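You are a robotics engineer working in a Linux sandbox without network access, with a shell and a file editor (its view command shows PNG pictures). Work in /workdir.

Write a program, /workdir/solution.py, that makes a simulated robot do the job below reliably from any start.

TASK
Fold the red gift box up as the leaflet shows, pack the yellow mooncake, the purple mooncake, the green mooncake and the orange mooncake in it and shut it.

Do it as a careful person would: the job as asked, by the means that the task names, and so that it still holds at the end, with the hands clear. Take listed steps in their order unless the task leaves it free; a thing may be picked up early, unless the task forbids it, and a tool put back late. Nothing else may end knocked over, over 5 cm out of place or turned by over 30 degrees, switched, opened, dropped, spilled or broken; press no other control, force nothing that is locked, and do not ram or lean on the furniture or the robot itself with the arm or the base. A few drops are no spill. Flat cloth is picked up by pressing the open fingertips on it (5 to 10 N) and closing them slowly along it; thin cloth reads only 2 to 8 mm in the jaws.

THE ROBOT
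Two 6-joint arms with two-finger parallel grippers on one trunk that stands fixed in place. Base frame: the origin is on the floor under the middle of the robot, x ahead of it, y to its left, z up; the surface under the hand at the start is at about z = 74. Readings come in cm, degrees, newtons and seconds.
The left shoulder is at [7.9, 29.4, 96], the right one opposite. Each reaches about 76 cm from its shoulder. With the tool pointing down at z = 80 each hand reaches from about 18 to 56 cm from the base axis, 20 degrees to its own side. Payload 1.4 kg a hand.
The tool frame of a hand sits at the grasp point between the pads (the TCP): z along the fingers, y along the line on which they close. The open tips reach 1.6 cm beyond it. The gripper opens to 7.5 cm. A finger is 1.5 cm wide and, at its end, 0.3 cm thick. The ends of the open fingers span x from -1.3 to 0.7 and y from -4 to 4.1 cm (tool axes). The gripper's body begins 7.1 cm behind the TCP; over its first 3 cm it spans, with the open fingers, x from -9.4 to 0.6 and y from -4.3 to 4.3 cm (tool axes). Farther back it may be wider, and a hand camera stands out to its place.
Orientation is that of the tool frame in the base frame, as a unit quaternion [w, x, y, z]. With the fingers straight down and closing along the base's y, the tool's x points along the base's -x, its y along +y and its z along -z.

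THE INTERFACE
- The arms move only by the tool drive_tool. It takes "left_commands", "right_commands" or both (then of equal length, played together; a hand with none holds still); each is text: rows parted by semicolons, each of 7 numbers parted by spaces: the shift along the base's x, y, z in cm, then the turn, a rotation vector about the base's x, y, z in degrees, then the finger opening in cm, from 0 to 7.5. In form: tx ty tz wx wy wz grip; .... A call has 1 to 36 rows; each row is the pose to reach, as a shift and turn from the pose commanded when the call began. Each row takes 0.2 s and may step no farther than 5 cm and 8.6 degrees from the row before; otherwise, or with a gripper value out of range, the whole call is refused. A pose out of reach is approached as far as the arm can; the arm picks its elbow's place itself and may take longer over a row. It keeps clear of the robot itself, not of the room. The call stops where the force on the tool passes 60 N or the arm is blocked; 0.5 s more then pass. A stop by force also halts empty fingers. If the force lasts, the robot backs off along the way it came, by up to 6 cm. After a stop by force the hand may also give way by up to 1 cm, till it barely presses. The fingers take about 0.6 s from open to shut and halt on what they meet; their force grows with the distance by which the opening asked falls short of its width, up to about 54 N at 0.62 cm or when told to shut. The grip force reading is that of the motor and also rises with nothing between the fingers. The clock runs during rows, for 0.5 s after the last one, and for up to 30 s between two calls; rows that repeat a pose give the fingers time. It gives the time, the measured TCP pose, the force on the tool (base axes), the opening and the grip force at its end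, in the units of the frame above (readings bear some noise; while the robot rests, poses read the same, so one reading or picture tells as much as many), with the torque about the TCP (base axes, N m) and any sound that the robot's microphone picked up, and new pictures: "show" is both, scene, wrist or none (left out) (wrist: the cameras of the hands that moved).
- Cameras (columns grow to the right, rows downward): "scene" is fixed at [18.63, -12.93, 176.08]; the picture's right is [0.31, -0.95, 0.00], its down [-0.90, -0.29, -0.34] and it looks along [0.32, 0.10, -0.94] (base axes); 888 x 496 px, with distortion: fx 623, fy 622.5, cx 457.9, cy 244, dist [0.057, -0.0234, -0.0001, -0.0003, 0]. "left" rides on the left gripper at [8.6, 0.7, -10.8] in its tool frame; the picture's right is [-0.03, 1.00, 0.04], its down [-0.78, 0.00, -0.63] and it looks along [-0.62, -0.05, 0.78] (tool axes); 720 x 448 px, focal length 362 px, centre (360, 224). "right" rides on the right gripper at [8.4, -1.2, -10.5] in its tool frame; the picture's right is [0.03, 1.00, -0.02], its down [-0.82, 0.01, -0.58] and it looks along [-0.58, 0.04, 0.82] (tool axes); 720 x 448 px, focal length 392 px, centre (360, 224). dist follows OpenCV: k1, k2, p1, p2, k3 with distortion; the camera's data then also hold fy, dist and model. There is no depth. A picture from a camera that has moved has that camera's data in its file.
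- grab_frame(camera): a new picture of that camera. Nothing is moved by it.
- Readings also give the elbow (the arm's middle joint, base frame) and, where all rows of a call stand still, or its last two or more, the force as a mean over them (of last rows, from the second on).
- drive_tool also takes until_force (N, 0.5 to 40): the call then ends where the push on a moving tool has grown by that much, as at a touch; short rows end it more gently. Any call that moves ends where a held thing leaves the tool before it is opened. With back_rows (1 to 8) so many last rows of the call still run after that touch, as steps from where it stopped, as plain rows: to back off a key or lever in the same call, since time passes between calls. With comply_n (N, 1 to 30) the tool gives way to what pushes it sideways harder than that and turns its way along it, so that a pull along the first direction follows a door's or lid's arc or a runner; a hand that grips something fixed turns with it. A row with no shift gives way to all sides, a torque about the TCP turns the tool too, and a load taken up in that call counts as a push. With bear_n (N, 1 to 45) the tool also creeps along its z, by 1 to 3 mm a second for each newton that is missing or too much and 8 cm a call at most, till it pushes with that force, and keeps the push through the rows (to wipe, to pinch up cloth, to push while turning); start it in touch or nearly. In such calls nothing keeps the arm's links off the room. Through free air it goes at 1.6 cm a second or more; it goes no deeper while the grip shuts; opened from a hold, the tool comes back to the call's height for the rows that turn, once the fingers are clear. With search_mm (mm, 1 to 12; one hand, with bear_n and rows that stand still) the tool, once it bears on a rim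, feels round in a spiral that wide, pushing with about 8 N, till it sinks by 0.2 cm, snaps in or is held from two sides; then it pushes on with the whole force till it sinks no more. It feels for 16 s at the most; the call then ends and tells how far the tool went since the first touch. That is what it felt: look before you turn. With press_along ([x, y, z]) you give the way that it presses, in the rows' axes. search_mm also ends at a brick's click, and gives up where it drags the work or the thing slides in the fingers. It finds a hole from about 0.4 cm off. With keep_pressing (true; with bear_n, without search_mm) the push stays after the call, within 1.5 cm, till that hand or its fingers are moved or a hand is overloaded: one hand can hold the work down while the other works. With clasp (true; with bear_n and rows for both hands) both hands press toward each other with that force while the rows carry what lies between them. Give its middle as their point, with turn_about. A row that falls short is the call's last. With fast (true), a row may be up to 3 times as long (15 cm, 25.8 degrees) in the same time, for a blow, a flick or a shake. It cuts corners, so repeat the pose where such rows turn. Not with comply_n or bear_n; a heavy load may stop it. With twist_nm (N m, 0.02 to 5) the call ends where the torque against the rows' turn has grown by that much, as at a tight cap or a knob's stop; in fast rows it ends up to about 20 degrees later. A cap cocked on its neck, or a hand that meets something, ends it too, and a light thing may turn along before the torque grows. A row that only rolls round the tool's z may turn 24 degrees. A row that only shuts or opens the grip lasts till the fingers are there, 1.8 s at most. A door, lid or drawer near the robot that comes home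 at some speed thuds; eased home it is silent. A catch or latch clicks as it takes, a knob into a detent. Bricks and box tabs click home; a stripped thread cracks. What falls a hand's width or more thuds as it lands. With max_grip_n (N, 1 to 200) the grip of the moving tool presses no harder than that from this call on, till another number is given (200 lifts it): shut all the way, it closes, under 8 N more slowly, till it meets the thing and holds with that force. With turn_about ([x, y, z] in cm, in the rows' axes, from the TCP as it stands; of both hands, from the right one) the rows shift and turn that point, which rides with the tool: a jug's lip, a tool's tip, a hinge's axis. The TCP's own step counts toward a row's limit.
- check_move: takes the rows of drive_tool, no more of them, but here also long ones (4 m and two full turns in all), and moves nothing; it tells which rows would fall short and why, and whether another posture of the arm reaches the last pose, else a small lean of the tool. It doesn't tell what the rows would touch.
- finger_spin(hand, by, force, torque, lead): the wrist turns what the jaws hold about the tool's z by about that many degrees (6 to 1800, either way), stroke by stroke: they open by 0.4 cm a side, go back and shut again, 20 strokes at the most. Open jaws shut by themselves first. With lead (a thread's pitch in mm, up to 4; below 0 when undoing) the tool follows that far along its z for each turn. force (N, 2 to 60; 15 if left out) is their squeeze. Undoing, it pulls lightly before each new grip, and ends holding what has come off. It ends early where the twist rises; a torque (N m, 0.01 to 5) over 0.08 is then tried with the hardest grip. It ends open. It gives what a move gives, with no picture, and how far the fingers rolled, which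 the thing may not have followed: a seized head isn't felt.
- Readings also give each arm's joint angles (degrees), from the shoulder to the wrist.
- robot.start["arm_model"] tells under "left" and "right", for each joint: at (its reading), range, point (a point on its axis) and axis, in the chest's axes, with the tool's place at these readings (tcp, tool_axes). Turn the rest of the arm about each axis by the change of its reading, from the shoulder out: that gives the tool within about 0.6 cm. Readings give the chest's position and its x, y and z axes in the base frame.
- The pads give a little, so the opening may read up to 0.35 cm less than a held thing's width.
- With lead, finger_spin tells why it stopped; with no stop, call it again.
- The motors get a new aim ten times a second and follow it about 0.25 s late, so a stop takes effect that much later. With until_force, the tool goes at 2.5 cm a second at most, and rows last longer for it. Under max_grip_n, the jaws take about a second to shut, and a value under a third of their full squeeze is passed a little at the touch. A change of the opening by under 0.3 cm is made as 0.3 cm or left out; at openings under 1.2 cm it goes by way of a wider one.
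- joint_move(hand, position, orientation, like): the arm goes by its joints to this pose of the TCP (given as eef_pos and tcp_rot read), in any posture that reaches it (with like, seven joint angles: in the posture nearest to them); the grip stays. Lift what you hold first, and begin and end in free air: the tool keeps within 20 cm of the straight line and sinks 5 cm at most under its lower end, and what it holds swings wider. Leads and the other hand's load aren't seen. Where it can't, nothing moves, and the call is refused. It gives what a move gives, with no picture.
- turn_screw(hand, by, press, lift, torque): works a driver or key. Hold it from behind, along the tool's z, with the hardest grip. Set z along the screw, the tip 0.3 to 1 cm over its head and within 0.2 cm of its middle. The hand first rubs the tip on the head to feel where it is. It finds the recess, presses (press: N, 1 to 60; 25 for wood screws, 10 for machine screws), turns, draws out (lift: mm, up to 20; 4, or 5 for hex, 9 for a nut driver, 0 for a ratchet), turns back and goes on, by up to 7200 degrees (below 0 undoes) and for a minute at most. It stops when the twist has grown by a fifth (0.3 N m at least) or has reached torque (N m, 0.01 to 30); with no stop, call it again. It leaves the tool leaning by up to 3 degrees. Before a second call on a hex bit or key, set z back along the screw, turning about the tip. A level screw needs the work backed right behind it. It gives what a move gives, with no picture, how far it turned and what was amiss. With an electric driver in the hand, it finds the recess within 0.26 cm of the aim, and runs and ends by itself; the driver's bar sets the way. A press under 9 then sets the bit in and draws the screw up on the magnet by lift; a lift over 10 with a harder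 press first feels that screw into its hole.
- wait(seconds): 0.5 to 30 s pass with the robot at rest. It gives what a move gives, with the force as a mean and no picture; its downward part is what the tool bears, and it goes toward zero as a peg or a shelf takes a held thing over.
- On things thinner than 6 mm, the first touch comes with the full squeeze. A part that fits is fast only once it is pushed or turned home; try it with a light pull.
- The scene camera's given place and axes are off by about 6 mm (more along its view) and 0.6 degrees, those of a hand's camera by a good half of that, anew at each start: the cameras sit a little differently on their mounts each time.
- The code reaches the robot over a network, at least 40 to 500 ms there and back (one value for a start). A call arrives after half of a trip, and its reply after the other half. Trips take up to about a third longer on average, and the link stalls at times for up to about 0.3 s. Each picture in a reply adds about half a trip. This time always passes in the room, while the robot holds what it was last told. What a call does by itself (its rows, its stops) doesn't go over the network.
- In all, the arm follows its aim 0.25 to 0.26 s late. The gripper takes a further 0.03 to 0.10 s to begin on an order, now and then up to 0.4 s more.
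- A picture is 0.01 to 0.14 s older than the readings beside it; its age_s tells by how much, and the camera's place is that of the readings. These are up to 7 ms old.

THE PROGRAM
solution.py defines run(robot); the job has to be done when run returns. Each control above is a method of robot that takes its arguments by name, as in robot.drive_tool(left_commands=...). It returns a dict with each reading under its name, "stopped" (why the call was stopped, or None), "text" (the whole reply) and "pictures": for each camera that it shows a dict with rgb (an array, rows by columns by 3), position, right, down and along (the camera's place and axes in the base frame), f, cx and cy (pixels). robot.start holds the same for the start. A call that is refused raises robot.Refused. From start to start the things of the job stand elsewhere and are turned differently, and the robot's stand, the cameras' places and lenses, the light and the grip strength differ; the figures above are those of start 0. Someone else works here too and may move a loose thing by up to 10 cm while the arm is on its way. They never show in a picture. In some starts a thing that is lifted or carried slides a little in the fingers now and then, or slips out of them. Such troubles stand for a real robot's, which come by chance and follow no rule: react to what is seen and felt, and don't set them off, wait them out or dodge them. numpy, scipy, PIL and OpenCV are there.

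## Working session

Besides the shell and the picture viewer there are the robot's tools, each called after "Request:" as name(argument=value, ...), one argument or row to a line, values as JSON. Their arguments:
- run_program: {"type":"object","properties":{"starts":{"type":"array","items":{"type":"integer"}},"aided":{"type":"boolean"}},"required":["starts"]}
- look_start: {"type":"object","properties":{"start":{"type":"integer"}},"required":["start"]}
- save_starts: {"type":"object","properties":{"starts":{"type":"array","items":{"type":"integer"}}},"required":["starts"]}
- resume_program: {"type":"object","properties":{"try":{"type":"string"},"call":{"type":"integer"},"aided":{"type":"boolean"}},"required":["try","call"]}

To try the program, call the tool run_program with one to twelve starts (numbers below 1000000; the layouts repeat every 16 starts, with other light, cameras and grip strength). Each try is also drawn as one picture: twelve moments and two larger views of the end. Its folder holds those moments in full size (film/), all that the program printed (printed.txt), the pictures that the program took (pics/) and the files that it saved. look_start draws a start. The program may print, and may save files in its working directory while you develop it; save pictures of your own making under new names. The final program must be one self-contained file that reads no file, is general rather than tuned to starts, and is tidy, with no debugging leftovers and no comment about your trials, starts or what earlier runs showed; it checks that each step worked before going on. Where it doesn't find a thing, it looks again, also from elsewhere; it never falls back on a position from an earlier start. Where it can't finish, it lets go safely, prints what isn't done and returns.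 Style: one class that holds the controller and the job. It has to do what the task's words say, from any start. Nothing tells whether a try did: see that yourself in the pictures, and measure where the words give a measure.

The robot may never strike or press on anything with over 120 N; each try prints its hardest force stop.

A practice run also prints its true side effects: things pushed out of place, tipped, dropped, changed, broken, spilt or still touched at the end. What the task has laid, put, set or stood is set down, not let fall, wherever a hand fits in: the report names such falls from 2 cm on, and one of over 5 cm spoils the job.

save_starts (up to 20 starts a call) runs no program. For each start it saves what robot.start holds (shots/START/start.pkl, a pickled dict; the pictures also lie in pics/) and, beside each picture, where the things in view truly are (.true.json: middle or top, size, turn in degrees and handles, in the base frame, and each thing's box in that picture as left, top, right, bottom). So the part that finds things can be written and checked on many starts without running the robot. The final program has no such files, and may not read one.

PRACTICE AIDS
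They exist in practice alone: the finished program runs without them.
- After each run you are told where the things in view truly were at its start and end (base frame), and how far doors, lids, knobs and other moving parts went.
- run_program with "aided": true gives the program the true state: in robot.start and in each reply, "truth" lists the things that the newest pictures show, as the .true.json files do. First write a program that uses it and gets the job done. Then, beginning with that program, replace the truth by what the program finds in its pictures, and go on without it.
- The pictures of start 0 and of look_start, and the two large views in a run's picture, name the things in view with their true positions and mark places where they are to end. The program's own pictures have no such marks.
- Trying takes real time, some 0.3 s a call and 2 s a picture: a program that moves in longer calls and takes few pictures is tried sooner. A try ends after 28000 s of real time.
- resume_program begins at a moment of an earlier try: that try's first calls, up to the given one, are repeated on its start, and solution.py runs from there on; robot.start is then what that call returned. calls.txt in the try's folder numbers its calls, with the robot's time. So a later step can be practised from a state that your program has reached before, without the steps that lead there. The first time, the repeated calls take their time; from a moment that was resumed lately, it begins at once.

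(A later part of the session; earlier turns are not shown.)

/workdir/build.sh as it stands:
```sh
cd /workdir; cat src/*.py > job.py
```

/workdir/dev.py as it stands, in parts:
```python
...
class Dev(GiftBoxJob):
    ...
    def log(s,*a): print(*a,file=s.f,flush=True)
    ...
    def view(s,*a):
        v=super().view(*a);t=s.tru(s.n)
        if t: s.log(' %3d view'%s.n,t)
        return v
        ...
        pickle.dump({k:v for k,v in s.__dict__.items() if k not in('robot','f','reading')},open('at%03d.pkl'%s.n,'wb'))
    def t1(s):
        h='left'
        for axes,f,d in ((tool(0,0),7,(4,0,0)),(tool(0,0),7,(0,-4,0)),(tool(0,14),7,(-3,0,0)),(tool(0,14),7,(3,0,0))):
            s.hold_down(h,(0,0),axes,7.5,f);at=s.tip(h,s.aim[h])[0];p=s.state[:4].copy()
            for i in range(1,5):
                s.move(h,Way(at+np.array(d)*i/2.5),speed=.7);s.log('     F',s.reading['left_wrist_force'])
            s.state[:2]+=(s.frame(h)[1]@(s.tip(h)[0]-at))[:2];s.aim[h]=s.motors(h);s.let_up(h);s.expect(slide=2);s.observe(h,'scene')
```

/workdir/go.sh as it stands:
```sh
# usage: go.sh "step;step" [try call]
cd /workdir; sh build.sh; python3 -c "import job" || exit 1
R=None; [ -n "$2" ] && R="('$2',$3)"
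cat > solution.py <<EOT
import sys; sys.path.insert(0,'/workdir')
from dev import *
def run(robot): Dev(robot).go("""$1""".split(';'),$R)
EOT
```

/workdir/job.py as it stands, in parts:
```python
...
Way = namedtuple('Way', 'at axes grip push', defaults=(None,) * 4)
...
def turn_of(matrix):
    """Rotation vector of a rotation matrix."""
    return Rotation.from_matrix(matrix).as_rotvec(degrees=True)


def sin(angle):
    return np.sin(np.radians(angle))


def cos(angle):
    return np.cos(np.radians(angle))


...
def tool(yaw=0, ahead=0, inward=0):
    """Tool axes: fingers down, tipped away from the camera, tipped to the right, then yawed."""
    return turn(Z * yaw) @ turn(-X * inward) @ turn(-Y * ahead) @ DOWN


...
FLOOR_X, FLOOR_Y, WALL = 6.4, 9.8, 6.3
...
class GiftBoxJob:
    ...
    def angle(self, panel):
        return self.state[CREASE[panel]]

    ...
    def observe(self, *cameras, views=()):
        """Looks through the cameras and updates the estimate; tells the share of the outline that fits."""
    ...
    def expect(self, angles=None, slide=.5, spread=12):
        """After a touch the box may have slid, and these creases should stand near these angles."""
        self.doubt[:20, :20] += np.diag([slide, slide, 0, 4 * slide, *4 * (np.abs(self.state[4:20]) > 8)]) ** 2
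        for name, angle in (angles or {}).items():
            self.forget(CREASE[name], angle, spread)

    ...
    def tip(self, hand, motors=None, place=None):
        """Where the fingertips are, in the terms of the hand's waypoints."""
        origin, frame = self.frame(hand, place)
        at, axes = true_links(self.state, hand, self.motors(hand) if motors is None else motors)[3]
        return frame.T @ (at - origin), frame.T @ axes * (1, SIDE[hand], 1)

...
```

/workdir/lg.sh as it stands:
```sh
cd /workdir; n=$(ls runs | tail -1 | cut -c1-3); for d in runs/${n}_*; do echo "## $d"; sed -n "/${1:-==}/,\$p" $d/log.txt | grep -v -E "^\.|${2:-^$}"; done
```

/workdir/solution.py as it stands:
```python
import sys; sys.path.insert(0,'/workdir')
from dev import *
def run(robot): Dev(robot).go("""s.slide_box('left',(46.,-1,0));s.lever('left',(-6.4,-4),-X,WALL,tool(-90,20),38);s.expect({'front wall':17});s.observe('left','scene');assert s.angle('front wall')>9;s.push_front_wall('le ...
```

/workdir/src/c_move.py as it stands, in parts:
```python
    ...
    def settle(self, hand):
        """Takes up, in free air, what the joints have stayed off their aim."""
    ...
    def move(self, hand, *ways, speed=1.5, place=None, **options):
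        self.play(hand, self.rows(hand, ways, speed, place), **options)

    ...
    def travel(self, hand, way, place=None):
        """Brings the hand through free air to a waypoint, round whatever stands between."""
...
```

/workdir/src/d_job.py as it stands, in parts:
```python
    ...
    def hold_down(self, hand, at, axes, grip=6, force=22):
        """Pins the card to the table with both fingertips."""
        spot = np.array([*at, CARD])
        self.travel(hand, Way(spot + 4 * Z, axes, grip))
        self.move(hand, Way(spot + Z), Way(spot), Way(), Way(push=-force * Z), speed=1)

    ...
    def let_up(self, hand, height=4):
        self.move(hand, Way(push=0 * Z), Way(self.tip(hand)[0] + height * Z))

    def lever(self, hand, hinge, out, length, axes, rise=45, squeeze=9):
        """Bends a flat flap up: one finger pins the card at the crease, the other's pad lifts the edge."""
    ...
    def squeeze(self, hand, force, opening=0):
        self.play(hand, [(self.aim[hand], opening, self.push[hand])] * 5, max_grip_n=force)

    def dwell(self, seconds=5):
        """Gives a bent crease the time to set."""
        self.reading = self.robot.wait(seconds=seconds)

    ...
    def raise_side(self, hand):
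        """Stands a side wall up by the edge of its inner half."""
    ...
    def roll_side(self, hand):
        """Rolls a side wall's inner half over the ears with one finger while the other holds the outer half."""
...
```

```bash
cd /workdir && cat src/c_move.py
```

```text
    # ------------------------------------------------------------------------ moving

    def frame(self, hand, place=None):
        """Origin and axes in which a hand's waypoints are given; the right hand's are mirrored."""
        place = self.state if place is None else place
        return np.array(place[:3]), turn(Z * place[3]) * (1, SIDE[hand], 1)

    def tip(self, hand, motors=None, place=None):
        """Where the fingertips are, in the terms of the hand's waypoints."""
        origin, frame = self.frame(hand, place)
        at, axes = true_links(self.state, hand, self.motors(hand) if motors is None else motors)[3]
        return frame.T @ (at - origin), frame.T @ axes * (1, SIDE[hand], 1)

    def solve(self, hand, way, place=None):
        """The motor angles that truly bring the fingertips to a waypoint."""
        origin, frame = self.frame(hand, place)
        error, foot = self.state[ARM[hand]], shoulder(hand)
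        base = turn(error[3:6])
        at = foot + base.T @ (origin + frame @ way.at - foot - error[:3])
        axes = base.T @ (frame @ way.axes * (1, SIDE[hand], 1)) @ turn(-error[12:])
        return solve_arm(hand, at, axes, error[6:12])

    def clearance(self, hand, motors, grip, obstacles, bare=0):
        """The arm's gaps to the cakes and the other arm, the box, the table, the trunk and the leaflet.

        The last `bare` cm of the fingers may touch the box and the table."""
        card, spheres = obstacles
        body = self.body(hand, motors, grip)
        at, radius = body[:, :3], body[:, 3]
        counts = np.r_[np.tile(-FINGER[:, 2] > bare, 2), np.ones(len(body) - 2 * len(FINGER), bool)]
        behind = (at - self.first_place[:3]) @ turn(Z * self.first_place[3])
        gaps = [(cdist(at, spheres[:, :3]) - spheres[:, 3]).min(1) - radius,
                (card.query(at, distance_upper_bound=12)[0] - radius - CARD)[counts],
                (at[:, 2] - radius - self.state[2])[counts]]
        for points, (low, high) in ((at, TRUNK), (behind, LEAFLET)):
            outside = np.maximum(low - points, points - high)
            gaps.append(np.linalg.norm(np.maximum(outside, 0), axis=1) + np.minimum(outside.max(1), 0) - radius)
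        return np.array([gap.min() for gap in gaps])

    def obstacles(self, hand, state=None):
        turns, shifts = panel_frames(self.state if state is None else state)
        card = np.einsum('pij,pj->pi', turns[FACES[0], :, :2], FACES[1]) + shifts[FACES[0]]
        return cKDTree(card), np.vstack([self.body(OTHER[hand]), self.cake_spheres()])

    def room(self, hand, way, obstacles, bare=0, place=None):
        """How freely a hand takes a pose: its least gap, less what it misses the pose by."""
        motors = self.solve(hand, way, place)
        at, axes = self.tip(hand, motors, place)
        miss = 3 * np.linalg.norm(at - way.at) + np.linalg.norm(turn_of(axes @ way.axes.T)) / 5
        return min(self.clearance(hand, motors, way.grip, obstacles, bare).min(), 2) - miss

    def roomiest(self, hand, ways, bare=0, place=None):
        """The first of the poses that leave the most room."""
        obstacles = self.obstacles(hand)
        return max(ways, key=lambda way: round(self.room(hand, way, obstacles, bare, place), 1))

    def command(self, hand, motors, push):
        """The pose to ask for: beyond the wanted one by what the soft joints stick, sag and bend."""
        slope = jacobian(hand, motors)
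        friction = np.array([.3, .3 + .024 * np.linalg.norm(slope[:2, 0]), .9, 1.05, .85, 1])
        bent = np.degrees(slope[:3].T @ (push + .6 * Z) / 100 / STIFFNESS)
        aim = motors + friction * self.drag[hand] + bent + self.trim[hand]
        tip, axes = links(hand, np.clip(aim, LOWEST - 2, HIGHEST + 2))[3]
        return tip - TCP_TO_TIP * axes[:, 2], axes

    def drive(self, hand, poses, **options):
        """One call through as many of the poses as it takes; tells how many are done and why it ended early."""
        origin, axes = self.commanded[hand]
        path, (at, spin) = [], self.commanded[hand]
        for i, (goal, goal_spin, grip) in enumerate(poses[:36]):
            shift, swing = goal - at, turn_of(goal_spin @ spin.T)
            count = 1 + int(max(np.linalg.norm(shift) / 4.8, np.linalg.norm(swing) / 8.4))
            path += [(at + shift * t, turn(swing * t) @ spin, grip, int(i + t)) for t in np.arange(1, count + 1) / count]
            at, spin = goal, goal_spin
        path = path[:36]
        text = ';'.join(' '.join(f'{number:.3f}' for number in (*(at - origin), *turn_of(spin @ axes.T), grip))
                        for at, spin, grip, _ in path)
        self.reading = self.robot.drive_tool(**{hand + '_commands': text}, **options)
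        why = self.reading['stopped'] or ''.join(self.reading[key] for key in self.reading if 'out of reach' in key)
        if not why:
            self.commanded[hand] = path[-1][:2]
            return path[-1][3], ''
        self.commanded[hand] = self.read_tcp(hand)
        self.adrift.add(hand)
        row = re.search(r'row (\d+)', why)
        return path[min(int(row[1]), len(path)) - 1][3] if row else 0, why

    def play(self, hand, rows, **options):
        """Drives a hand through rows of motor angles, opening and push (base axes)."""
        poses = []
        for motors, grip, push in rows:
            self.drag[hand] = np.clip(self.drag[hand] + (motors - self.aim[hand]) / .4, -1, 1)
            self.aim[hand], self.grip[hand], self.push[hand] = motors, grip, push
            poses.append((*self.command(hand, motors, push), grip))
        stops = 0
        while poses:
            done, why = self.drive(hand, poses, **options)
            poses, stops = poses[done:], stops + bool(why)
            if stops > 3 or (self.reading['stopped'] and 'left the tool' not in why):
                self.aim[hand], self.push[hand] = self.motors(hand), np.zeros(3)
                raise Unfinished(f'the {hand} hand was stopped: {why}')

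    def settle(self, hand):
        """Takes up, in free air, what the joints have stayed off their aim."""
        for _ in range(4):
            miss = self.aim[hand] - self.motors(hand)
            if np.linalg.norm(jacobian(hand, self.aim[hand])[:3] @ np.radians(miss)) < .12:
                break
            drag = np.where(np.abs(miss) > .12, np.sign(miss), self.drag[hand])
            self.trim[hand] += np.clip(miss, -1, 1) * np.where(drag * self.drag[hand] > .6, .6, -.4)
            self.drag[hand] = np.where(drag * self.drag[hand] > .6, self.drag[hand], .8 * drag)
            self.play(hand, [(self.aim[hand], self.grip[hand], self.push[hand])])

    def regain(self, hand):
        """After a stop the robot's commanded pose is unknown; a move by the joints sets it anew."""
        at, axes = self.command(hand, self.aim[hand], np.zeros(3))
        x, y, z, w = Rotation.from_matrix(axes).as_quat()
        self.reading = self.robot.joint_move(hand=hand, position=at.tolist(), orientation=[w, x, y, z],
                                             like=self.reading[hand + '_joint angles'])
        self.commanded[hand] = at, axes
        self.adrift.discard(hand)

    def rows(self, hand, ways, speed=1.5, place=None):
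        """Rows along straight lines through the waypoints, at `speed` cm a row."""
        frame = self.frame(hand, place)[1]
        last = Way(*self.tip(hand, self.aim[hand], place), self.grip[hand], frame.T @ self.push[hand])
        rows = []
        for way in ways:
            way = Way(*(old if new is None else np.asarray(new, float) for old, new in zip(last, way)))
            shift, spin, gain = way.at - last.at, turn_of(way.axes @ last.axes.T), way.push - last.push
            count = 1 + int(max(np.linalg.norm(shift) / speed, np.linalg.norm(spin) / 6,
                                np.linalg.norm(gain) / 3, abs(way.grip - last.grip) / 2 / speed))
            for t in np.arange(1, count + 1) / count:
                motors = self.solve(hand, Way(last.at + shift * t, turn(spin * t) @ last.axes), place)
                rows.append((motors, last.grip + (way.grip - last.grip) * t, frame @ (last.push + gain * t)))
            last = way
        return rows

    def move(self, hand, *ways, speed=1.5, place=None, **options):
        self.play(hand, self.rows(hand, ways, speed, place), **options)

    def follow(self, hand, ways):
        """Pushes card along the waypoints, step by step, and harder by as much as the fingertips lag."""
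        extra = 0
        for way in ways:
            along = way.push / (np.linalg.norm(way.push) + 1e-9)
            self.move(hand, way._replace(push=way.push + extra * along), speed=.7)
            slope = jacobian(hand, self.aim[hand])[:3].T @ self.frame(hand)[1] @ along
            lag = (self.tip(hand, self.aim[hand])[0] - self.tip(hand)[0]) @ along
            extra = np.clip(extra + .8 * lag / max(.3, (slope ** 2 / STIFFNESS).sum() / 100), -2, 5)

    @staticmethod
    def sweep(hand, stops):
        """Evenly spaced motor angles through the stops."""
        path = []
        for a, b in zip(stops, stops[1:]):
            rate = jacobian(hand, (a + b) / 2) @ np.radians(b - a)
            count = 1 + int(max(np.linalg.norm(rate[:3]) / 2.5, np.degrees(np.linalg.norm(rate[3:])) / 7,
                                np.abs(b - a).max() / 8))
            path += list(np.linspace(a, b, count + 1)[1:])
        return path

    def travel(self, hand, way, place=None):
        """Brings the hand through free air to a waypoint, round whatever stands between."""
        grip = self.grip[hand] if way.grip is None else way.grip
        obstacles = self.obstacles(hand)
        ends = self.aim[hand], self.solve(hand, way, place)
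        poses = [links(hand, end)[3] for end in ends]
        wanted = [min(2, self.clearance(hand, end, grip, obstacles).min()) for end in ends]
        chance = np.random.default_rng(0)
        best = None
        for attempt in range(60):
            lift = Z * (2 + attempt % 5 * 4) + chance.normal(size=(2, 3)) * min(attempt // 5 * 2, 7)
            vias = [solve_arm(hand, at + by, axes) for (at, axes), by in zip(poses, lift)] if attempt else []
            path = self.sweep(hand, [ends[0], *vias, ends[1]])
            gaps = np.array([self.clearance(hand, motors, grip, obstacles).min() for motors in path])
            steps = np.arange(len(path))
            short = np.minimum(2, np.minimum(wanted[0] + .3 * steps, wanted[1] + .3 * steps[::-1])) - gaps
            cost = (np.maximum(short, 0) ** 2).sum() + .02 * len(path)
            if best is None or cost < best[0]:
                best = cost, path
            if short.max() < .3:
                break
        self.trim[hand] = np.zeros(6)
        self.play(hand, [(motors, grip, np.zeros(3)) for motors in best[1]])
        if hand in self.adrift:
            self.regain(hand)
```

```bash
cd /workdir && cat src/d_job.py; cat sim.py
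```

```text
    # ------------------------------------------------------------------------ handling

    def park(self, hand):
        self.travel(hand, Way((33, 34, 97), tool(0, 15), 7.5), WORLD)

    def gaze(self, hand, axes, target=(0, 0, 2), distance=30):
        """Puts the hand where its camera has the target in clear view beside the open fingers."""
        at = target - axes @ (distance * np.array([-.42, 0, .9]) + (8.4, .8, -12.3))
        self.travel(hand, Way(at, axes, 7.5))

    def survey(self):
        """Finds the blank and learns, by looking at it from several sides, where the hands truly are."""
        views = [self.view(camera, picture) for camera, picture in self.robot.start['pictures'].items()]
        self.find_blank(views)
        self.observe(views=views)
        self.first_place = self.state[:4].copy()
        self.park('right')
        for hand in SIDE:
            views = []
            for yaw, ahead, inward, distance in ((-10, 20, 25, 30), (-65, 25, 0, 30), (-30, 25, -15, 34), (15, 10, 25, 34)):
                self.gaze(hand, tool(yaw - SIDE[hand] * self.state[3], ahead, inward), (5, 3, 0), distance)
                views.append(self.view(hand))
                self.observe(views=views[-1:])
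            self.find_fingertips(views)
            self.park(hand)
        self.observe('scene')
        self.first_place = self.state[:4].copy()

    def hold_down(self, hand, at, axes, grip=6, force=22):
        """Pins the card to the table with both fingertips."""
        spot = np.array([*at, CARD])
        self.travel(hand, Way(spot + 4 * Z, axes, grip))
        self.move(hand, Way(spot + Z), Way(spot), Way(), Way(push=-force * Z), speed=1)

    def hold_floor(self, hand):
        """Pins the box by its floor, on the hand's own side."""
        way = self.roomiest(hand, [Way(np.array([x, 5.5, CARD]), tool(yaw, ahead, inward), 4) for ahead in (28, 35, 20)
                                   for yaw in (-45, -20, -70, -90) for inward in (0, -12) for x in (0, -1.5, 1.5)], 3.5)
        self.hold_down(hand, way.at[:2], way.axes, way.grip, 28)

    def slide_box(self, hand, goal):
        """Slides the box over the table to a place (x, y, heading) under both fingertips."""
        start, goal = self.state[:4].copy(), np.insert(goal, 2, self.state[2])
        way = Way(np.array([FLOOR_X - 1.2, 0, CARD]), tool(0, 20), 7.5)
        self.hold_down(hand, way.at[:2], way.axes, way.grip, 7)
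        span = goal[:3] + turn(Z * goal[3]) @ way.at - start[:3] - turn(Z * start[3]) @ way.at
        push = 6 * span / np.linalg.norm(span) - 7 * Z
        places = np.linspace(start, goal, 3 + int(np.linalg.norm(span) / .8 + abs(goal[3] - start[3]) / 3))
        self.play(hand, [(self.solve(hand, way, place), way.grip, push) for place in places])
        at = self.tip(hand, place=goal)[0] - way.at
        self.state[:4] = goal + np.r_[(self.frame(hand, goal)[1] @ at)[:2], 0, 0]
        self.aim[hand] = self.motors(hand)
        self.let_up(hand)
        self.expect(slide=2)
        self.observe(hand, 'scene')

    def let_up(self, hand, height=4):
        self.move(hand, Way(push=0 * Z), Way(self.tip(hand)[0] + height * Z))

    def lever(self, hand, hinge, out, length, axes, rise=45, squeeze=9):
        """Bends a flat flap up: one finger pins the card at the crease, the other's pad lifts the edge."""
        inset = min(1.1, 6.95 - length)
        pin, about = np.array([*hinge, CARD]) - inset * out, np.cross(out, Z)

        def tilted(angle, span, **more):
            return Way(pin + turn(about * angle) @ out * span / 2, turn(about * angle) @ axes, **more)

        span = length + inset
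        down = tilted(-2.5, span + .55, grip=span + .55)
        self.travel(hand, down._replace(at=down.at + 4 * Z))
        self.move(hand, Way(down.at + .8 * Z), speed=1)
        self.settle(hand)
        self.move(hand, down, Way(), Way(push=-26 * Z), tilted(-2.5, span), speed=.5)
        self.squeeze(hand, squeeze, span - 1.5)
        self.move(hand, *(tilted(angle, span) for angle in np.r_[-2.5:4:.4, 5:rise:9j]))
        self.dwell(3)
        self.play(hand, [(self.aim[hand], span, -2 * Z)] * 2)
        self.move(hand, Way(self.tip(hand)[0] + Z, grip=7.5, push=0 * Z), Way(self.tip(hand)[0] + 5 * Z))

    def squeeze(self, hand, force, opening=0):
        self.play(hand, [(self.aim[hand], opening, self.push[hand])] * 5, max_grip_n=force)

    def dwell(self, seconds=5):
        """Gives a bent crease the time to set."""
        self.reading = self.robot.wait(seconds=seconds)

    def posed(self, hand, panel, angles):
        """The turn and the shift of a panel at these crease angles, in the terms of the hand's waypoints."""
        state = np.r_[WORLD, self.state[4:20]]
        for name, value in angles.items():
            state[CREASE[name]] = value
        mirror = np.array([1, SIDE[hand], 1])
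        spin, shift = (part[NAMES.index(panel)] for part in panel_frames(state))
        return mirror[:, None] * spin * mirror, shift * mirror

    def hooked(self, hand, panel, edge, angles, axes, force=0, gap=0, grip=2.5):
        """The waypoint at which the pad of the hindmost finger bears a panel's edge, and later its tip the face."""
        spin, shift = self.posed(hand, panel, angles)
        out = np.cross(Z, PANELS[panel].axis) * (1, SIDE[hand], 1)
        spoke, face = spin @ out, spin[:, 2]
        on_pad = spoke @ out > -axes[:, 2] @ out
        forward = -np.sign(axes[:, 1] @ out) * axes[:, 1]
        pad = np.cross(forward, np.cross(out, Z)) if on_pad else spoke
        at = spin @ (*edge, 0) + shift - 1.2 * pad - (gap + .1) * face + forward * grip / 2
        return Way(at, axes, grip, (force * face - 2 * (spoke[2] < .6) * spoke) * (gap <= 0))

    def against(self, hand, panel, spot, angle, axes, depth=0, gap=0, others=()):
        """The waypoint at which the shut fingers hold a panel at an angle from its outside.

        They touch it near `spot` of the flat blank, `depth` above their tips."""
        state = np.r_[WORLD, self.state[4:20]]
        for name, value in {**dict(others), panel: angle}.items():
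            state[CREASE[name]] = value
        index, (_, pivot, hinge, outline) = NAMES.index(panel), PANELS[panel]
        mirror = np.array([1, SIDE[hand], 1])
        spin, shift = (part[index] for part in panel_frames(state))
        spin, spot = mirror[:, None] * spin, np.array([*spot, 0]) * mirror
        edges = FINGER_EDGES @ axes.T @ spin
        level = edges[FINGER_EDGES[:, 2] == -depth]
        weights = np.exp(5 * level[:, 2])
        tip = spot - weights @ level / weights.sum()
        edges += tip
        over = (BOUNDS[index, :, :2] @ edges[:, :2].T < BOUNDS[index, :, 2:]).all(0)
        tip[2] -= edges[over, 2].max(initial=0) + gap
        strain = max(0, angle - max(self.angle(panel), set_after(angle))) * (gap <= 0)
        force = SPRING * np.ptp(outline @ hinge[:2]) * strain / np.cross(hinge, spot - pivot)[2]
        return Way(spin @ tip + shift * mirror, axes, 0, force * spin[:, 2])

    @staticmethod
    def spread(way, grip):
        """The waypoint with the jaws open and the inner finger where the shut ones were."""
        return way._replace(at=way.at + way.axes[:, 1] * grip / 2, grip=grip)

    @staticmethod
    def on_wing(lid, wing, out, grip, wall=None):
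        """The waypoint with the jaws astride a wing, for these slopes of the lid, the wing and the back wall."""
        wall = lid if wall is None else wall
        rise, face = turn(-Y * lid)[:, ::2].T
        spoke, across = cos(wing) * Y + sin(wing) * face, sin(wing) * Y - cos(wing) * face
        along = -cos(12) * spoke + sin(12) * rise
        at = ((FLOOR_X, LID_Y, CARD / 2) + turn(-Y * wall) @ X * WALL + 6.5 * rise + out * spoke
              - across * (grip - CARD) / 2)
        return Way(at, np.array([np.cross(across, along), across, along]).T, grip, face * wall / 30)

    def lift_back_wall(self, hand):
        """Lifts the lid, and the back wall with it, by one of its wings."""
        helper, wing = OTHER[hand], hand + ' lid wing'
        self.lever(hand, (20, LID_Y), Y, WING, tool(0, 28))
        self.expect({wing: 18})
        self.observe(hand, 'scene')
        under = self.on_wing(0, 37, 0, 2.5)
        self.travel(hand, under._replace(at=under.at + 7.5 * Y + 3 * Z))
        self.hold_down(helper, (1, 2), tool(-45, 28))
        self.move(hand, Way(under.at + 7 * Y + .4 * Z), Way(under.at + 4.5 * Y + .4 * Z),
                  self.on_wing(0, 40, 3.5, 2.5), self.on_wing(0, 42, 1.8, 1.5), self.on_wing(0, 42, 1.8, CARD), speed=.7)
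        self.squeeze(hand, 25)
        for part in np.linspace(0, 1, 13)[1:].reshape(3, 4):
            self.move(hand, *(self.on_wing(78 * t, 42, 1.8, 0, 95 * t) for t in part), speed=1)
        self.view('scene')
        at, axes = self.tip(hand)
        self.move(hand, Way(grip=3, push=0 * Z), self.on_wing(50, 35, 2.5, 3)._replace(push=0 * Z), Way(self.on_wing(50, 30, 8, 3).at))
        self.expect({wing: 20, 'back wall': 42, 'lid': 0})
        self.observe(hand, helper, 'scene')
        self.let_up(helper)

    def push_back_wall(self, hand, angle):
        """Reaches in behind the half-raised back wall and folds it this far."""
        helper, start = OTHER[hand], self.angle('back wall')

        def behind(angle, gap=0):
            axes = tool(0, 0, np.interp(angle, (115, 138), (60, 15)))
            return self.spread(self.against(hand, 'back wall', (11.6, 7), angle, axes, gap=gap), 3 * (angle < 85 and not gap))

        entry = np.array([14, 8, 2.1]) if start < 45 else behind(start, 1.5).at
        self.travel(hand, Way(entry + (0, 10, 3), behind(0).axes, 3))
        if angle < 110:
            self.hold_down(helper, (-3, 3), tool(-10, 33), 6)
        else:
            self.hold_down(helper, (-1, 21), tool(-90, 30), 7.5, 35)
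        self.move(hand, Way(entry + 8 * Y), Way(entry))
        self.move(hand, *map(behind, np.linspace(max(50, start), angle, 12)), speed=.7)
        if angle > 130:
            self.move(hand, behind(150)._replace(push=(-10, 0, -33)))
        self.dwell(8)
        self.move(hand, *(behind(a, .3) for a in np.linspace(angle, set_after(angle) - 10, 8)))
        self.move(hand, Way(self.tip(hand)[0] + (1, 11, 2)))
        self.expect({'back wall': 93, 'left back ear': -40, 'right back ear': -40} if angle > 130 else {'back wall': set_after(angle)})
        self.observe(hand, helper, 'scene')
        self.let_up(helper)

    def push_front_wall(self, hand):
        """Takes the edge of the half-raised front wall on a finger's pad and folds the wall over."""
        helper, start, axes = OTHER[hand], self.angle('front wall'), tool(-90, 22, -30)

        def behind(angle, gap=0):
            force = min(angle / 17, 4.3)
            return self.hooked(hand, 'front wall', (-FLOOR_X - WALL, 3.5), {'front wall': angle}, axes, force, gap, 5)

        first = behind(start)
        self.travel(hand, Way(first.at + (-1, 0, 3), axes, first.grip))
        self.hold_down(helper, (3.8, 7), tool(-90, 27, -5), 3.5, 30)
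        self.move(hand, Way(first.at - X), speed=.7)
        self.settle(hand)
        self.follow(hand, map(behind, np.linspace(start, 137, 16)))
        self.move(hand, behind(150)._replace(push=(12, 0, -33)))
        self.dwell(8)
        self.move(hand, *(behind(angle, .5) for angle in range(140, 70, -15)))
        self.move(hand, Way(self.tip(hand)[0] + (-1, 0, 3)))
        self.expect({'front wall': 93, 'left front ear': -40, 'right front ear': -40})
        self.observe(hand, helper, 'scene')
        self.let_up(helper)

    def fold_ear(self, hand, wall, angle=135):
        """Turns an ear of a standing wall in, and so far beyond that it stays along the floor's edge."""
        ear, end = f'{hand} {wall} ear', END[wall]
        start, upright = self.angle(ear), self.angle(wall + ' wall')

        def behind(angle, gap=0):
            axes = tool(np.clip((angle - 35) / 2, 0, 50), 0, 55) if end > 0 else tool(-80, 25, np.interp(angle, (40, 120), (-20, 0)))
            return self.against(hand, ear, (end * 9, EAR_Y + 4.2), angle, axes, 0, gap, {wall + ' wall': 90 if angle > start else upright})

        first = behind(start, 1.5)
        self.travel(hand, first._replace(at=first.at + (0, 5, 2) if end > 0 else first.at + 5 * Z))
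        self.move(hand, first)
        self.follow(hand, map(behind, np.linspace(start + 10, angle, 12)))
        self.dwell()
        self.move(hand, *(behind(a, .3) for a in np.linspace(angle - 10, 55, 6)))
        self.move(hand, Way(self.tip(hand)[0] + (0, 2, 4)))
        self.expect({ear: set_after(angle)})
        self.observe(hand, OTHER[hand], 'scene')

    def raise_side(self, hand):
        """Stands a side wall up by the edge of its inner half."""
        chain = [f'{hand} {name}' for name in SIDE_WALL]
        start = [self.angle(name) for name in chain]

        def lifted(angle, gap=0):
            angles = dict(zip(chain, np.maximum(start, (angle, angle / 6, 20 * (angle > 5)))))
            return self.hooked(hand, chain[2], (-1, FLOOR_Y + FLAP), angles, tool(0, 22, 32), angle / 90, gap, 4)

        first = lifted(0)
        self.travel(hand, Way(first.at + (0, 1, 3), first.axes, first.grip))
        self.move(hand, Way(first.at + Y), speed=.7)
        self.settle(hand)
        self.move(hand, first, Way(), Way(), *map(lifted, range(10, 91, 10)), speed=.7)
        self.dwell()
        self.move(hand, *(lifted(angle, .6) for angle in range(80, 39, -10)))
        self.move(hand, Way(self.tip(hand)[0] + (0, 2, 4)))
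        self.expect(dict(zip(chain, (55, 5, 12))))
        self.observe(hand, OTHER[hand], 'scene')

    def roll_side(self, hand):
        """Rolls a side wall's inner half over the ears with one finger while the other holds the outer half."""
        chain = [f'{hand} {name}' for name in SIDE_WALL]
        start = [self.angle(name) for name in chain]

        def rolled(outer, bend, lean, gap=0):
            top = max(bend / 3, bend - 90)
            spin, shift = self.posed(hand, chain[2], dict(zip(chain, (outer, top, bend - top))))
            at = spin @ (-1, FLOOR_Y + FLAP - 1.4, -.2 - gap) + shift
            return self.spread(Way(at, tool(0, 22, lean), push=-3 * Z * (bend > 100)), (10.1 - at[1]) / cos(lean) if bend > 95 else 6)

        first = rolled(start[0], start[1] + start[2], 40, 1.5)
        self.travel(hand, first._replace(at=first.at + (0, 2, 2)))
        self.move(hand, first)
        self.settle(hand)
        self.move(hand, rolled(55, 15, 40), rolled(60, 20, 40), rolled(70, 25, 40), rolled(82, 28, 40), rolled(86, 50, 40), speed=.7)
        self.view(hand)
        for bend, lean in ((70, 36), (90, 30), (110, 24), (135, 18), (155, 10), (170, 0)):
            self.move(hand, rolled(88, bend, lean), speed=.5, max_grip_n=10)
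            self.view(hand)
        self.squeeze(hand, 25)
        self.view(hand)
        self.move(hand, Way(grip=4, push=0 * Z), Way(self.tip(hand)[0] + 9 * Z))
        self.expect(dict.fromkeys(chain, 90))
        self.observe(hand, OTHER[hand], 'scene')
from job import *
import traceback,tr
np.set_printoptions(suppress=True,linewidth=220,precision=1)
def fm(v): return ','.join('%.1f'%x for x in v)
class R: pass
class Sim(GiftBoxJob):
    def __init__(s,place=(44,0,74,0),**ang):
        r=R();r.start=tr.start(0);s.aim=None;r.Refused=KeyError
        super().__init__(r);s.state[:4]=place;s.first_place=s.state[:4].copy();s.warn=[];s.set(**ang)
        for h in SIDE: s.aim[h]=s.solve(h,Way((33,34,97),tool(0,15)),WORLD)
    def set(s,**ang):
        for n,i in CREASE.items():
            a=''.join(x[0] for x in n.split()) if n!='lid' else 'lid'
            if a in ang: s.state[i]=ang[a]
            if n[:4] in('left','righ') and a[1:] in ang: s.state[i]=ang[a[1:]]
    def motors(s,h): return s.aim[h] if s.aim else super().motors(h)
    def width(s,h): return s.grip[h]
    def put(s,h,way,tips=False):
        m=s.solve(h,way);s.aim[h]=m;s.grip[h]=way.grip if way.grip is not None else s.grip[h];at,ax=s.tip(h)
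        c=s.clearance(h,m,s.grip[h],s.obstacles(h),0 if tips else 9)
        return np.r_[np.linalg.norm(at-way.at),np.linalg.norm(turn_of(ax@way.axes.T)),c]
    def gaps(s,h,skip=2.0):
        "gap of the hand (without the last cm of the fingers) to each panel"
        b=s.body(h);tip,ax=true_links(s.state,h,s.aim[h])[3];b=b[(b[:,:3]-tip)@ax[:,2]<-skip]
        T,S=panel_frames(s.state);o={}
        for i,n in enumerate(NAMES):
            l=(b[:,:3]-S[i])@T[i];out=np.maximum((BOUNDS[i,:,:2]@l[:,:2].T-BOUNDS[i,:,2:]).max(0),0)
            o[n]=(np.hypot(out,l[:,2]-.15)-.15-b[:,3]).min()
        return o
    def near(s,h,lim=.3,skip=2.0): return ' '.join('%s:%.1f'%(''.join(x[0] for x in n.split()),g) for n,g in s.gaps(h,skip).items() if g<lim)
    def solve(s,h,way,place=None):
        m=super().solve(h,way,place);at,ax=s.tip(h,m,place)
        s.miss=np.maximum(getattr(s,'miss',0),[np.linalg.norm(at-way.at),np.linalg.norm(turn_of(ax@way.axes.T))]);return m
    def play(s,h,rows,**k):
        who='>'.join(f.name for f in traceback.extract_stack() if f.name not in('play','move','<module>','<lambda>','attempt'))
        ob=s.obstacles(h);c=np.min([s.clearance(h,m,g,ob,0 if who.endswith('travel') else 9) for m,g,_ in rows[::2]+rows[-1:]],0)
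        w=' '.join('%s:%.1f'%(n,v) for n,v in zip(('arm','card','table','trunk','leaf'),c) if v<(.3 if n!='card' or who.endswith('travel') else -9))
        if s.miss[0]>.3 or s.miss[1]>5: w+=' miss %.1fcm %.0fdeg'%tuple(s.miss)
        if w: s.warn.append('%s %s %s'%(who,h[0],w))
        s.miss=np.zeros(2);s.aim[h],s.grip[h],s.push[h]=rows[-1]
    def settle(s,h): pass
    def view(s,*a): pass
    def observe(s,*a,**k): s.doubt=np.diag(np.minimum(np.diag(s.doubt),1));return .9
    def dwell(s,*a): pass
```

```bash
cd /workdir && sh lg.sh == settle | tail -40; ls runs/045_start0 runs/045_start0/pics | tail -50 | tr '\n' ' '; cat mont.py
```

```text
## runs/045_start0
== s.slide_box('left',(46.,-1,0)) from call 63 t 120.8
  64 travel l 4.6,0.2,3.8 e -0.6,0.2,-0.5 w7.5   LIM4 
  66 slide_box l 12.1,-7.9,0.6 e 1.9,-2.1,0.3 w7.5   box(47.2 0.1 74.3 4 t1) bw=37
  67 let_up l 5.7,-0.4,5.2 e 0.5,-0.4,0.5 w7.5   box(47.6 -0.3 74.2 3 t0)
  69 OBS ls 0.86 0.1,-0.6,-0.2,0.3 bw=38 llw=20 0.0s
== s.lever('left',(-6.4,-4),-X,WALL,tool(-90,20),38) from call 69 t 133.8
  71 lever l -9.8,-4.0,0.8 e -0.3,-0.0,-0.1 w7.5   
  76 lever l -9.8,-3.8,-0.5 e -0.6,0.2,-0.7 w7.4   
  77 squeeze l -10.4,-3.7,-0.6 e -1.2,0.3,-0.8 w5.4   
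  78 lever l -9.1,-3.5,1.4 e -0.4,0.2,-1.2 w5.4   LIM34 
  80 lever l -9.7,-3.5,2.5 e -0.9,0.2,-0.1 w6.9   LIM34 
  81 lever l -10.0,-3.8,7.6 e -0.3,-0.3,0.1 w7.5   
== s.expect({'front wall':17}) from call 81 t 161.4
== s.observe('left','scene') from call 81 t 161.4
  83 OBS ls 0.85 -0.2,-0.6,-0.2,0.0 bw=37 llw=20 0.1s
== assert s.angle('front wall')>9 from call 83 t 161.4
EXC AssertionError() []
runs/045_start0: at069.pkl at081.pkl at083.pkl calls.txt film film.png job_used.py joints.txt log.txt obs069.pkl obs083.pkl pics printed.txt solution.py  runs/045_start0/pics: 093_left.json 093_left.png 094_scene.json 094_scene.png 110_left.json 110_left.png 111_scene.json 111_scene.png import cv2,numpy as np,sys
def mont(files,out='/workdir/v/m.png',cols=2,w=None,flip=True):
    ims=[]
    for f in files:
        im=cv2.imread(f)
        if flip and ('_left' in f or '_right' in f): im=np.ascontiguousarray(im[::-1,::-1])
        im=np.clip(255*(im/255.)**0.75,0,255).astype(np.uint8)
        if w: im=cv2.resize(im,(w,int(im.shape[0]*w/im.shape[1])),interpolation=cv2.INTER_AREA)
        cv2.putText(im,'/'.join(f.split('/')[-3::2]),(4,14),0,0.5,(0,255,255),1)
        ims.append(im)
    H=max(i.shape[0] for i in ims);W=max(i.shape[1] for i in ims)
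    rows=(len(ims)+cols-1)//cols
    m=np.zeros((rows*H,cols*W,3),np.uint8)
    for k,i in enumerate(ims): m[k//cols*H:k//cols*H+i.shape[0],k%cols*W:k%cols*W+i.shape[1]]=i
    cv2.imwrite(out,m)
if __name__=='__main__':
    mont(sys.argv[3:],cols=int(sys.argv[1]),w=int(sys.argv[2]) or None)
```

View /workdir/start0/pics/000_scene.png

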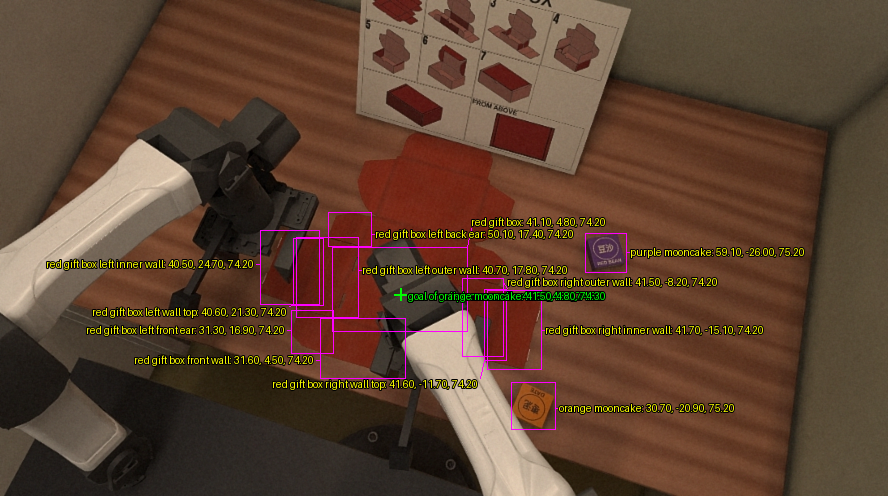

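```bash
cd /workdir && grep -n "def pry" -A 32 old_d_job.py; grep -l "pry" runs/*/log.txt | tr '\n' ' '; for f in $(grep -l "pry" runs/*/log.txt | tail -3); do echo "# $f"; grep -E "==|pry|OBS" $f | cut -c1-170 | tail -12; done
```

```text
38:    def pry(self, hand, hinge, length, rise, force=6):
39-        """Lifts a flat flap by the friction of one pad on its edge, so that it stays ajar."""
40-        axes = tool(0, 8, 10)
41-        hinge = np.array([*hinge, 0]) - 1.5 * axes[:, 1]
42-        self.travel(hand, Way(hinge + (length + 1) * Y + 4 * Z, axes, 3))
43-        self.move(hand, Way(hinge + (length + 1) * Y - .3 * Z), Way(), Way(push=-1.5 * Z),
44-                  Way(hinge + (length - 2.5) * Y), speed=.5)
45-        hinge += (self.tip(hand)[0] - hinge - length * Y) * (0, 1, 1)
46-        spokes = [cos(a) * Y + sin(a) * Z for a in np.linspace(0, rise, 6)[1:]]
47-        self.move(hand, Way(hinge + length * Y, push=-force * Y - 2 * Z), speed=1)
48-        self.move(hand, *(Way(hinge + length * spoke, push=-force * spoke) for spoke in spokes), speed=.4)
49-        self.move(hand, Way(hinge + (length + 1) * spokes[-1] + 1.5 * Y, push=0 * Z))
50-
51-    @staticmethod
52-    def on_ear(end, wall, ear, up, out, slant, grip):
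53-        """The waypoint with the jaws astride an ear, for these angles of the wall and of the ear."""
54-        rise = np.array([end * cos(wall), 0, sin(wall)])
55-        face = np.array([-end * sin(wall), 0, cos(wall)])
56-        spoke, across = cos(ear) * Y + sin(ear) * face, sin(ear) * Y - cos(ear) * face
57-        along = -cos(slant) * spoke - sin(slant) * rise
58-        at = (end * FLOOR_X, EAR_Y, CARD / 2) + up * rise + out * spoke - across * (grip - CARD) / 2
59-        return Way(at, np.array([np.cross(across, along), across, along]).T, grip)
60-
61-    def raise_wall(self, wall, hand):
62-        """Lifts a long wall from the table by one of its ears."""
63-        end, helper, ear = END[wall], OTHER[hand], f'{hand} {wall} ear'
64-        self.hold_down(helper, (end * 8.7, 3), tool(-30, 25) if end > 0 else tool(-60, 20), 3)
65-        self.pry(hand, (end * 8.7, EAR_Y), EAR, 52)
66-        self.expect({ear: 18})
67-        self.observe(hand, helper, 'scene')
68-        self.let_up(helper)
69-        self.hold_down(helper, (0 if end > 0 else 1, 2), tool(-45, 28) if end > 0 else tool(-60, 25))
70-        first, last = (-8, 35) if end > 0 else (25, 50)
runs/017_start0/log.txt runs/018_start0/log.txt # runs/017_start0/log.txt
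  20 OBS s 0.98 [ 0.1 -0.4 -0.2 -0.5] 0.0s
== s.raise_wall('back','left') from call 20 t 30.4
  24 pry       l [ 8.5 13.7  0. ] e [-0.2  2.2 -0.3] w3.0  
  25 pry       l [ 8.6 13.7  0.2] e [-0.1  0.   0.2] w3.0  
  26 pry       l [ 8.5 12.4  3.9] e [-0.2  1.  -0.8] w3.0  lbe=39
  27 pry       l [ 8.3 13.7  5.2] e [-0.4  0.2 -0.3] w2.9  lbe=15
  30 OBS lrs 0.87 [-0.3 -0.6  0.1 -0.7] lbe=13 0.2s
  41 OBS lrs 0.74 [-0.2 -0.4  0.1 -0.5] lbe=28 0.3s
== s.crease_wall('back','left') from call 41 t 75.2
  53 OBS lrs 0.61 [-0.  -0.7  0.1 -0.3] bw=56 lbe=30 1.9s
== s.let_up('right') from call 53 t 108.0
== s.raise_wall('front','left') from call 54 t 113.2
# runs/018_start0/log.txt
  26 pry l 8.5,12.5,3.8 e -0.2,1.1,-1.0 w3.0  lbe=37
  27 pry l 8.4,13.8,5.3 e -0.3,0.2,-0.2 w2.9  lbe=14
  30 OBS lrs 0.86 -0.3,-0.6,0.1,-0.7 lbe=11 0.2s
  44 OBS lrs 0.74 -0.2,-0.6,0.1,-0.6 bw=23 lbe=31 0.3s
== s.crease_wall('back','left') from call 44 t 79.0
  56 OBS lrs 0.84 -0.1,-0.6,0.1,-0.8 bw=18 lbe=31(42) 0.2s
== s.raise_wall('front','left') from call 58 t 118.2
  62 pry l -9.1,13.7,-0.0 e -0.4,2.2,-0.3 w3.0  
  63 pry l -9.1,13.7,0.1 e -0.4,0.0,0.2 w3.0  
  64 pry l -9.0,12.1,4.3 e -0.3,0.7,-0.4 w3.0  lfe=44
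  65 pry l -9.1,13.6,5.3 e -0.4,0.0,-0.2 w3.0  lfe=18
  68 OBS lrs 0.85 -0.4,-0.5,0.1,-0.5 bw=18 lfe=18 lbe=33(42) 0.2s
```

```bash
cd /workdir && cp src/d_job.py old_d_job2.py && python3 - <<'E'
import re
s=open('src/d_job.py').read()
a=s.index("    def lever(");b=s.index("    def squeeze(")
s=s[:a]+'''    def pry(self, hand, hinge, out, length, axes, rise, force=7):
        """Lifts a flat flap by the friction of one fingertip on its edge, so that it stays ajar."""
        edge = np.array([*hinge, 0]) + length * out - 1.5 * np.sign(axes[:, 1] @ out) * axes[:, 1]
        self.travel(hand, Way(edge + 1.2 * out + 4 * Z, axes, 3))
        self.move(hand, Way(edge + 1.2 * out + Z))
        self.settle(hand)
        self.move(hand, Way(edge + 1.2 * out - .3 * Z), Way(), Way(push=-1.5 * Z), Way(edge - 2.5 * out), speed=.5)
        hinge = self.tip(hand)[0] - length * out
        spokes = [cos(angle) * out + sin(angle) * Z for angle in np.linspace(0, rise, 8)[1:]]
        self.move(hand, Way(hinge + length * out, push=-force * out - 2 * Z), speed=1)
        self.move(hand, *(Way(hinge + length * spoke, push=-force * spoke) for spoke in spokes), speed=.4)
        self.dwell(3)
        self.move(hand, Way(push=0 * Z), Way(hinge + (length + 1) * spokes[-1] + 1.5 * out))

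'''+s[b:]
s=s.replace('''        self.lever(hand, (20, LID_Y), Y, WING, tool(0, 28))
        self.expect({wing: 18})
        self.observe(hand, 'scene')
''','''        self.hold_down(helper, (18, 4), tool(-30, 30), 4)
        self.pry(hand, (20, LID_Y), Y, WING, tool(0, 20, 10), 55, 6)
        self.expect({wing: 18})
        self.observe(hand, helper, 'scene')
        self.let_up(helper)
''')
s=s.replace('''        helper, start, axes = OTHER[hand], self.angle('front wall'), tool(-90, 22, -30)
''','''        helper, axes = OTHER[hand], tool(-90, 22, -30)
        self.hold_down(helper, (3.8, 7), tool(-90, 27, -5), 3.5, 30)
        self.pry(hand, (-FLOOR_X, 3.5), -X, WALL, tool(-90, 15, -10), 55, 8)
        self.expect({'front wall': 18})
        self.observe(hand, helper, 'scene')
        start = self.angle('front wall')
        assert start > 9
''').replace('''        self.hold_down(helper, (3.8, 7), tool(-90, 27, -5), 3.5, 30)
        self.move(hand, Way(first.at - X), speed=.7)''','''        self.move(hand, Way(first.at - X), speed=.7)''')
a=s.index("    def raise_side(");b=s.index("    def roll_side(")
s=s[:a]+'''    def raise_side(self, hand):
        """Stands a side wall up by the edge of its inner half."""
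        self.pry(hand, (0, FLOOR_Y), Y, FLAP, tool(0, 15, 15), 80, 5)
        self.expect(dict(zip([f'{hand} {name}' for name in SIDE_WALL], (42, 0, 0))))
        self.observe(hand, OTHER[hand], 'scene')

'''+s[b:]
open('src/d_job.py','w').write(s)
E
sh go.sh "s.park('left');s.push_front_wall('left');s.push_back_wall('left',138);s.hold_floor('right');s.fold_ear('left','front');s.fold_ear('left','back');s.raise_side('left')" 045_start0 69
```

```text
(no output)
```

Request:
resume_program(
  try="045_start0",
  call=69,
  aided=true,
)

```text
start 0: the program ran to its end; ended at 170 s after 17 calls; force stops 0; side effects: moon box is still touched; picture: runs/046_start0/film.png
truly, at the start (base frame, cm): red gift box middle [41.1, 4.8, 74.2], turned -88.0 degrees; yellow mooncake middle [48.2, 31.4, 75.2], turned -49.0 degrees; red gift box inside top [41.5, 4.8, 74.3], turned -88.0 degrees; purple mooncake middle [59.1, -26.0, 75.2], turned -62.0 degrees; green mooncake middle [50.6, 41.9, 75.2], turned 158.0 degrees; orange mooncake middle [30.7, -20.9, 75.2], turned 83.0 degrees; red gift box right front ear middle [32.0, -7.8, 74.2], turned to -0.0 degrees (shut 90.0, open 0.0); red gift box front wall middle [31.6, 4.5, 74.2], turned to 0.0 degrees (shut 90.0, open 0.0); red gift box left front ear middle [31.3, 16.9, 74.2], turned to -0.0 degrees (shut 90.0, open 0.0); red gift box left wall top middle [40.6, 21.3, 74.2], turned to 0.0 degrees (shut 90.0, open 0.0); red gift box left outer wall middle [40.7, 17.8, 74.2], turned to 0.0 degrees (shut 90.0, open 0.0); red gift box left inner wall middle [40.5, 24.7, 74.2], turned to 0.0 degrees (shut 90.0, open 0.0); red gift box right outer wall middle [41.5, -8.2, 74.2], turned to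 0.0 degrees (shut 90.0, open 0.0); red gift box right wall top middle [41.6, -11.7, 74.2], turned to 0.0 degrees (shut 90.0, open 0.0); red gift box right inner wall middle [41.7, -15.1, 74.2], turned to 0.0 degrees (shut 90.0, open 0.0); red gift box left back ear middle [50.1, 17.4, 74.2], turned to 0.0 degrees (shut 90.0, open 0.0)
truly, at the end (base frame, cm): red gift box middle [47.8, -0.2, 74.2], turned -88.0 degrees; yellow mooncake middle [48.2, 31.4, 75.2], turned -49.0 degrees; red gift box inside top [48.2, -0.2, 74.3], turned -88.0 degrees; purple mooncake middle [59.1, -26.0, 75.2], turned -62.0 degrees; green mooncake middle [50.6, 41.9, 75.2], turned 158.0 degrees; orange mooncake middle [30.7, -20.9, 75.2], turned 83.0 degrees; red gift box right outer wall middle [48.3, -13.2, 74.2], turned to 0.1 degrees (shut 90.0, open 0.0); red gift box right back ear middle [57.1, -12.2, 76.0], turned to 0.0 degrees (shut 90.0, open 0.0); red gift box front wall middle [38.3, -0.6, 74.2], turned to 0.4 degrees (shut 90.0, open 0.0); red gift box back wall middle [56.8, 0.1, 76.1], turned to 37.1 degrees (shut 90.0, open 0.0); red gift box right wall top middle [48.4, -16.7, 74.2], turned to 0.0 degrees (shut 90.0, open 0.0); red gift box left front ear middle [38.0, 11.8, 74.2], turned to 0.0 degrees (shut 90.0, open 0.0); red gift box right inner wall middle [48.6, -20.1, 74.2], turned to 0.0 degrees (shut 90.0, open 0.0); red gift box right front ear middle [38.9, -12.9, 74.2], turned to 0.0 degrees (shut 90.0, open 0.0); red gift box right lid wing middle [64.8, -10.6, 81.8], turned to 0.0 degrees (shut 90.0, open 0.0); red gift box lid middle [64.3, 0.4, 81.7], turned to -0.1 degrees (shut 90.0, open 0.0)
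truly, parts that move: red gift box right front ear turns from 90 (shut) to 0 (open) degrees: -0 at the start, -0 to -0 on the way, 0 at the end; red gift box front wall turns from 90 (shut) to 0 (open) degrees: 0 at the start, 0 to 0.4 on the way, 0.4 at the end; red gift box left front ear turns from 90 (shut) to 0 (open) degrees: -0 at the start, -0 to -0 on the way, 0 at the end; red gift box left wall top turns from 90 (shut) to 0 (open) degrees: 0 at the start, 0 to 0 on the way, -0 at the end; red gift box left outer wall turns from 90 (shut) to 0 (open) degrees: 0 at the start, 0 to 0.2 on the way, 0 at the end; red gift box left inner wall turns from 90 (shut) to 0 (open) degrees: 0 at the start, 0 to 0 on the way, -0 at the end; red gift box right outer wall turns from 90 (shut) to 0 (open) degrees: 0 at the start, 0 to 0.1 on the way, 0.1 at the end; red gift box right wall top turns from 90 (shut) to 0 (open) degrees: 0 at the start, 0 to 0 on the way, 0 at the end
```

```bash
cd /workdir && sh lg.sh == "settle" | cut -c1-150
```

```text
## runs/046_start0
== s.park('left') from call 69 t 134.1
== s.push_front_wall('left') from call 70 t 139.0
  74 pry l -12.9,3.4,1.0 e -0.5,-0.1,-0.3 w3.0   
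  79 pry l -11.3,3.4,0.1 e -2.6,-0.1,-0.2 w3.0   
  80 pry l -11.1,3.3,0.4 e 0.2,-0.1,0.3 w3.0   
  81 pry l -7.0,3.9,5.2 e 1.6,0.5,-0.1 w3.0   
  83 pry l -10.9,3.5,6.3 e -0.2,0.1,0.2 w3.0   
  86 OBS lrs 0.80 0.0,-0.9,-0.1,-0.2 fw=-3(0) bw=38 llw=20 0.2s
EXC AssertionError() [('push_front_wall', 973)]
```

```bash
cd /workdir && python3 - <<'E'
s=open('dev.py').read()
a=s.index("    def t1(s):")
s=s[:a]+'''    def t1(s,axes,force,down):
        h='left';out=-X;length=WALL
        edge=np.array([-FLOOR_X,3.5,0])+length*out-1.5*np.sign(axes[:,1]@out)*axes[:,1]
        s.travel(h,Way(edge+1.2*out+4*Z,axes,3))
        s.move(h,Way(edge+1.2*out+Z));s.settle(h)
        def st(): s.log('     F',s.reading['left_wrist_force'],'tilt',turn_of(s.tip(h)[1]@axes.T),'z %.2f'%s.tip(h)[0][2])
        s.move(h,Way(edge+1.2*out-.3*Z),Way(),Way(push=-1.5*Z),Way(edge-1.5*out),speed=.5);st()
        at=s.tip(h)[0]
        s.move(h,Way(at,push=-force*out-down*Z),speed=1);st();s.view(h)
        s.move(h,Way(push=-force*out));st();s.view(h)
        hinge=at-length*out
        for a in (3,10,25):
            sp=cos(a)*out+sin(a)*Z;s.move(h,Way(hinge+length*sp,push=-force*sp),speed=.2);st();s.view(h)
        s.move(h,Way(push=0*Z),Way(s.tip(h)[0]+(-2,0,3)))
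'''
open('dev.py','w').write(s)
E
sh go.sh "s.hold_down('right',(3.8,7),tool(-90,27,-5),3.5,30);s.t1(tool(-90,5,-10),12,8)" 046_start0 70
```

```text
(no output)
```

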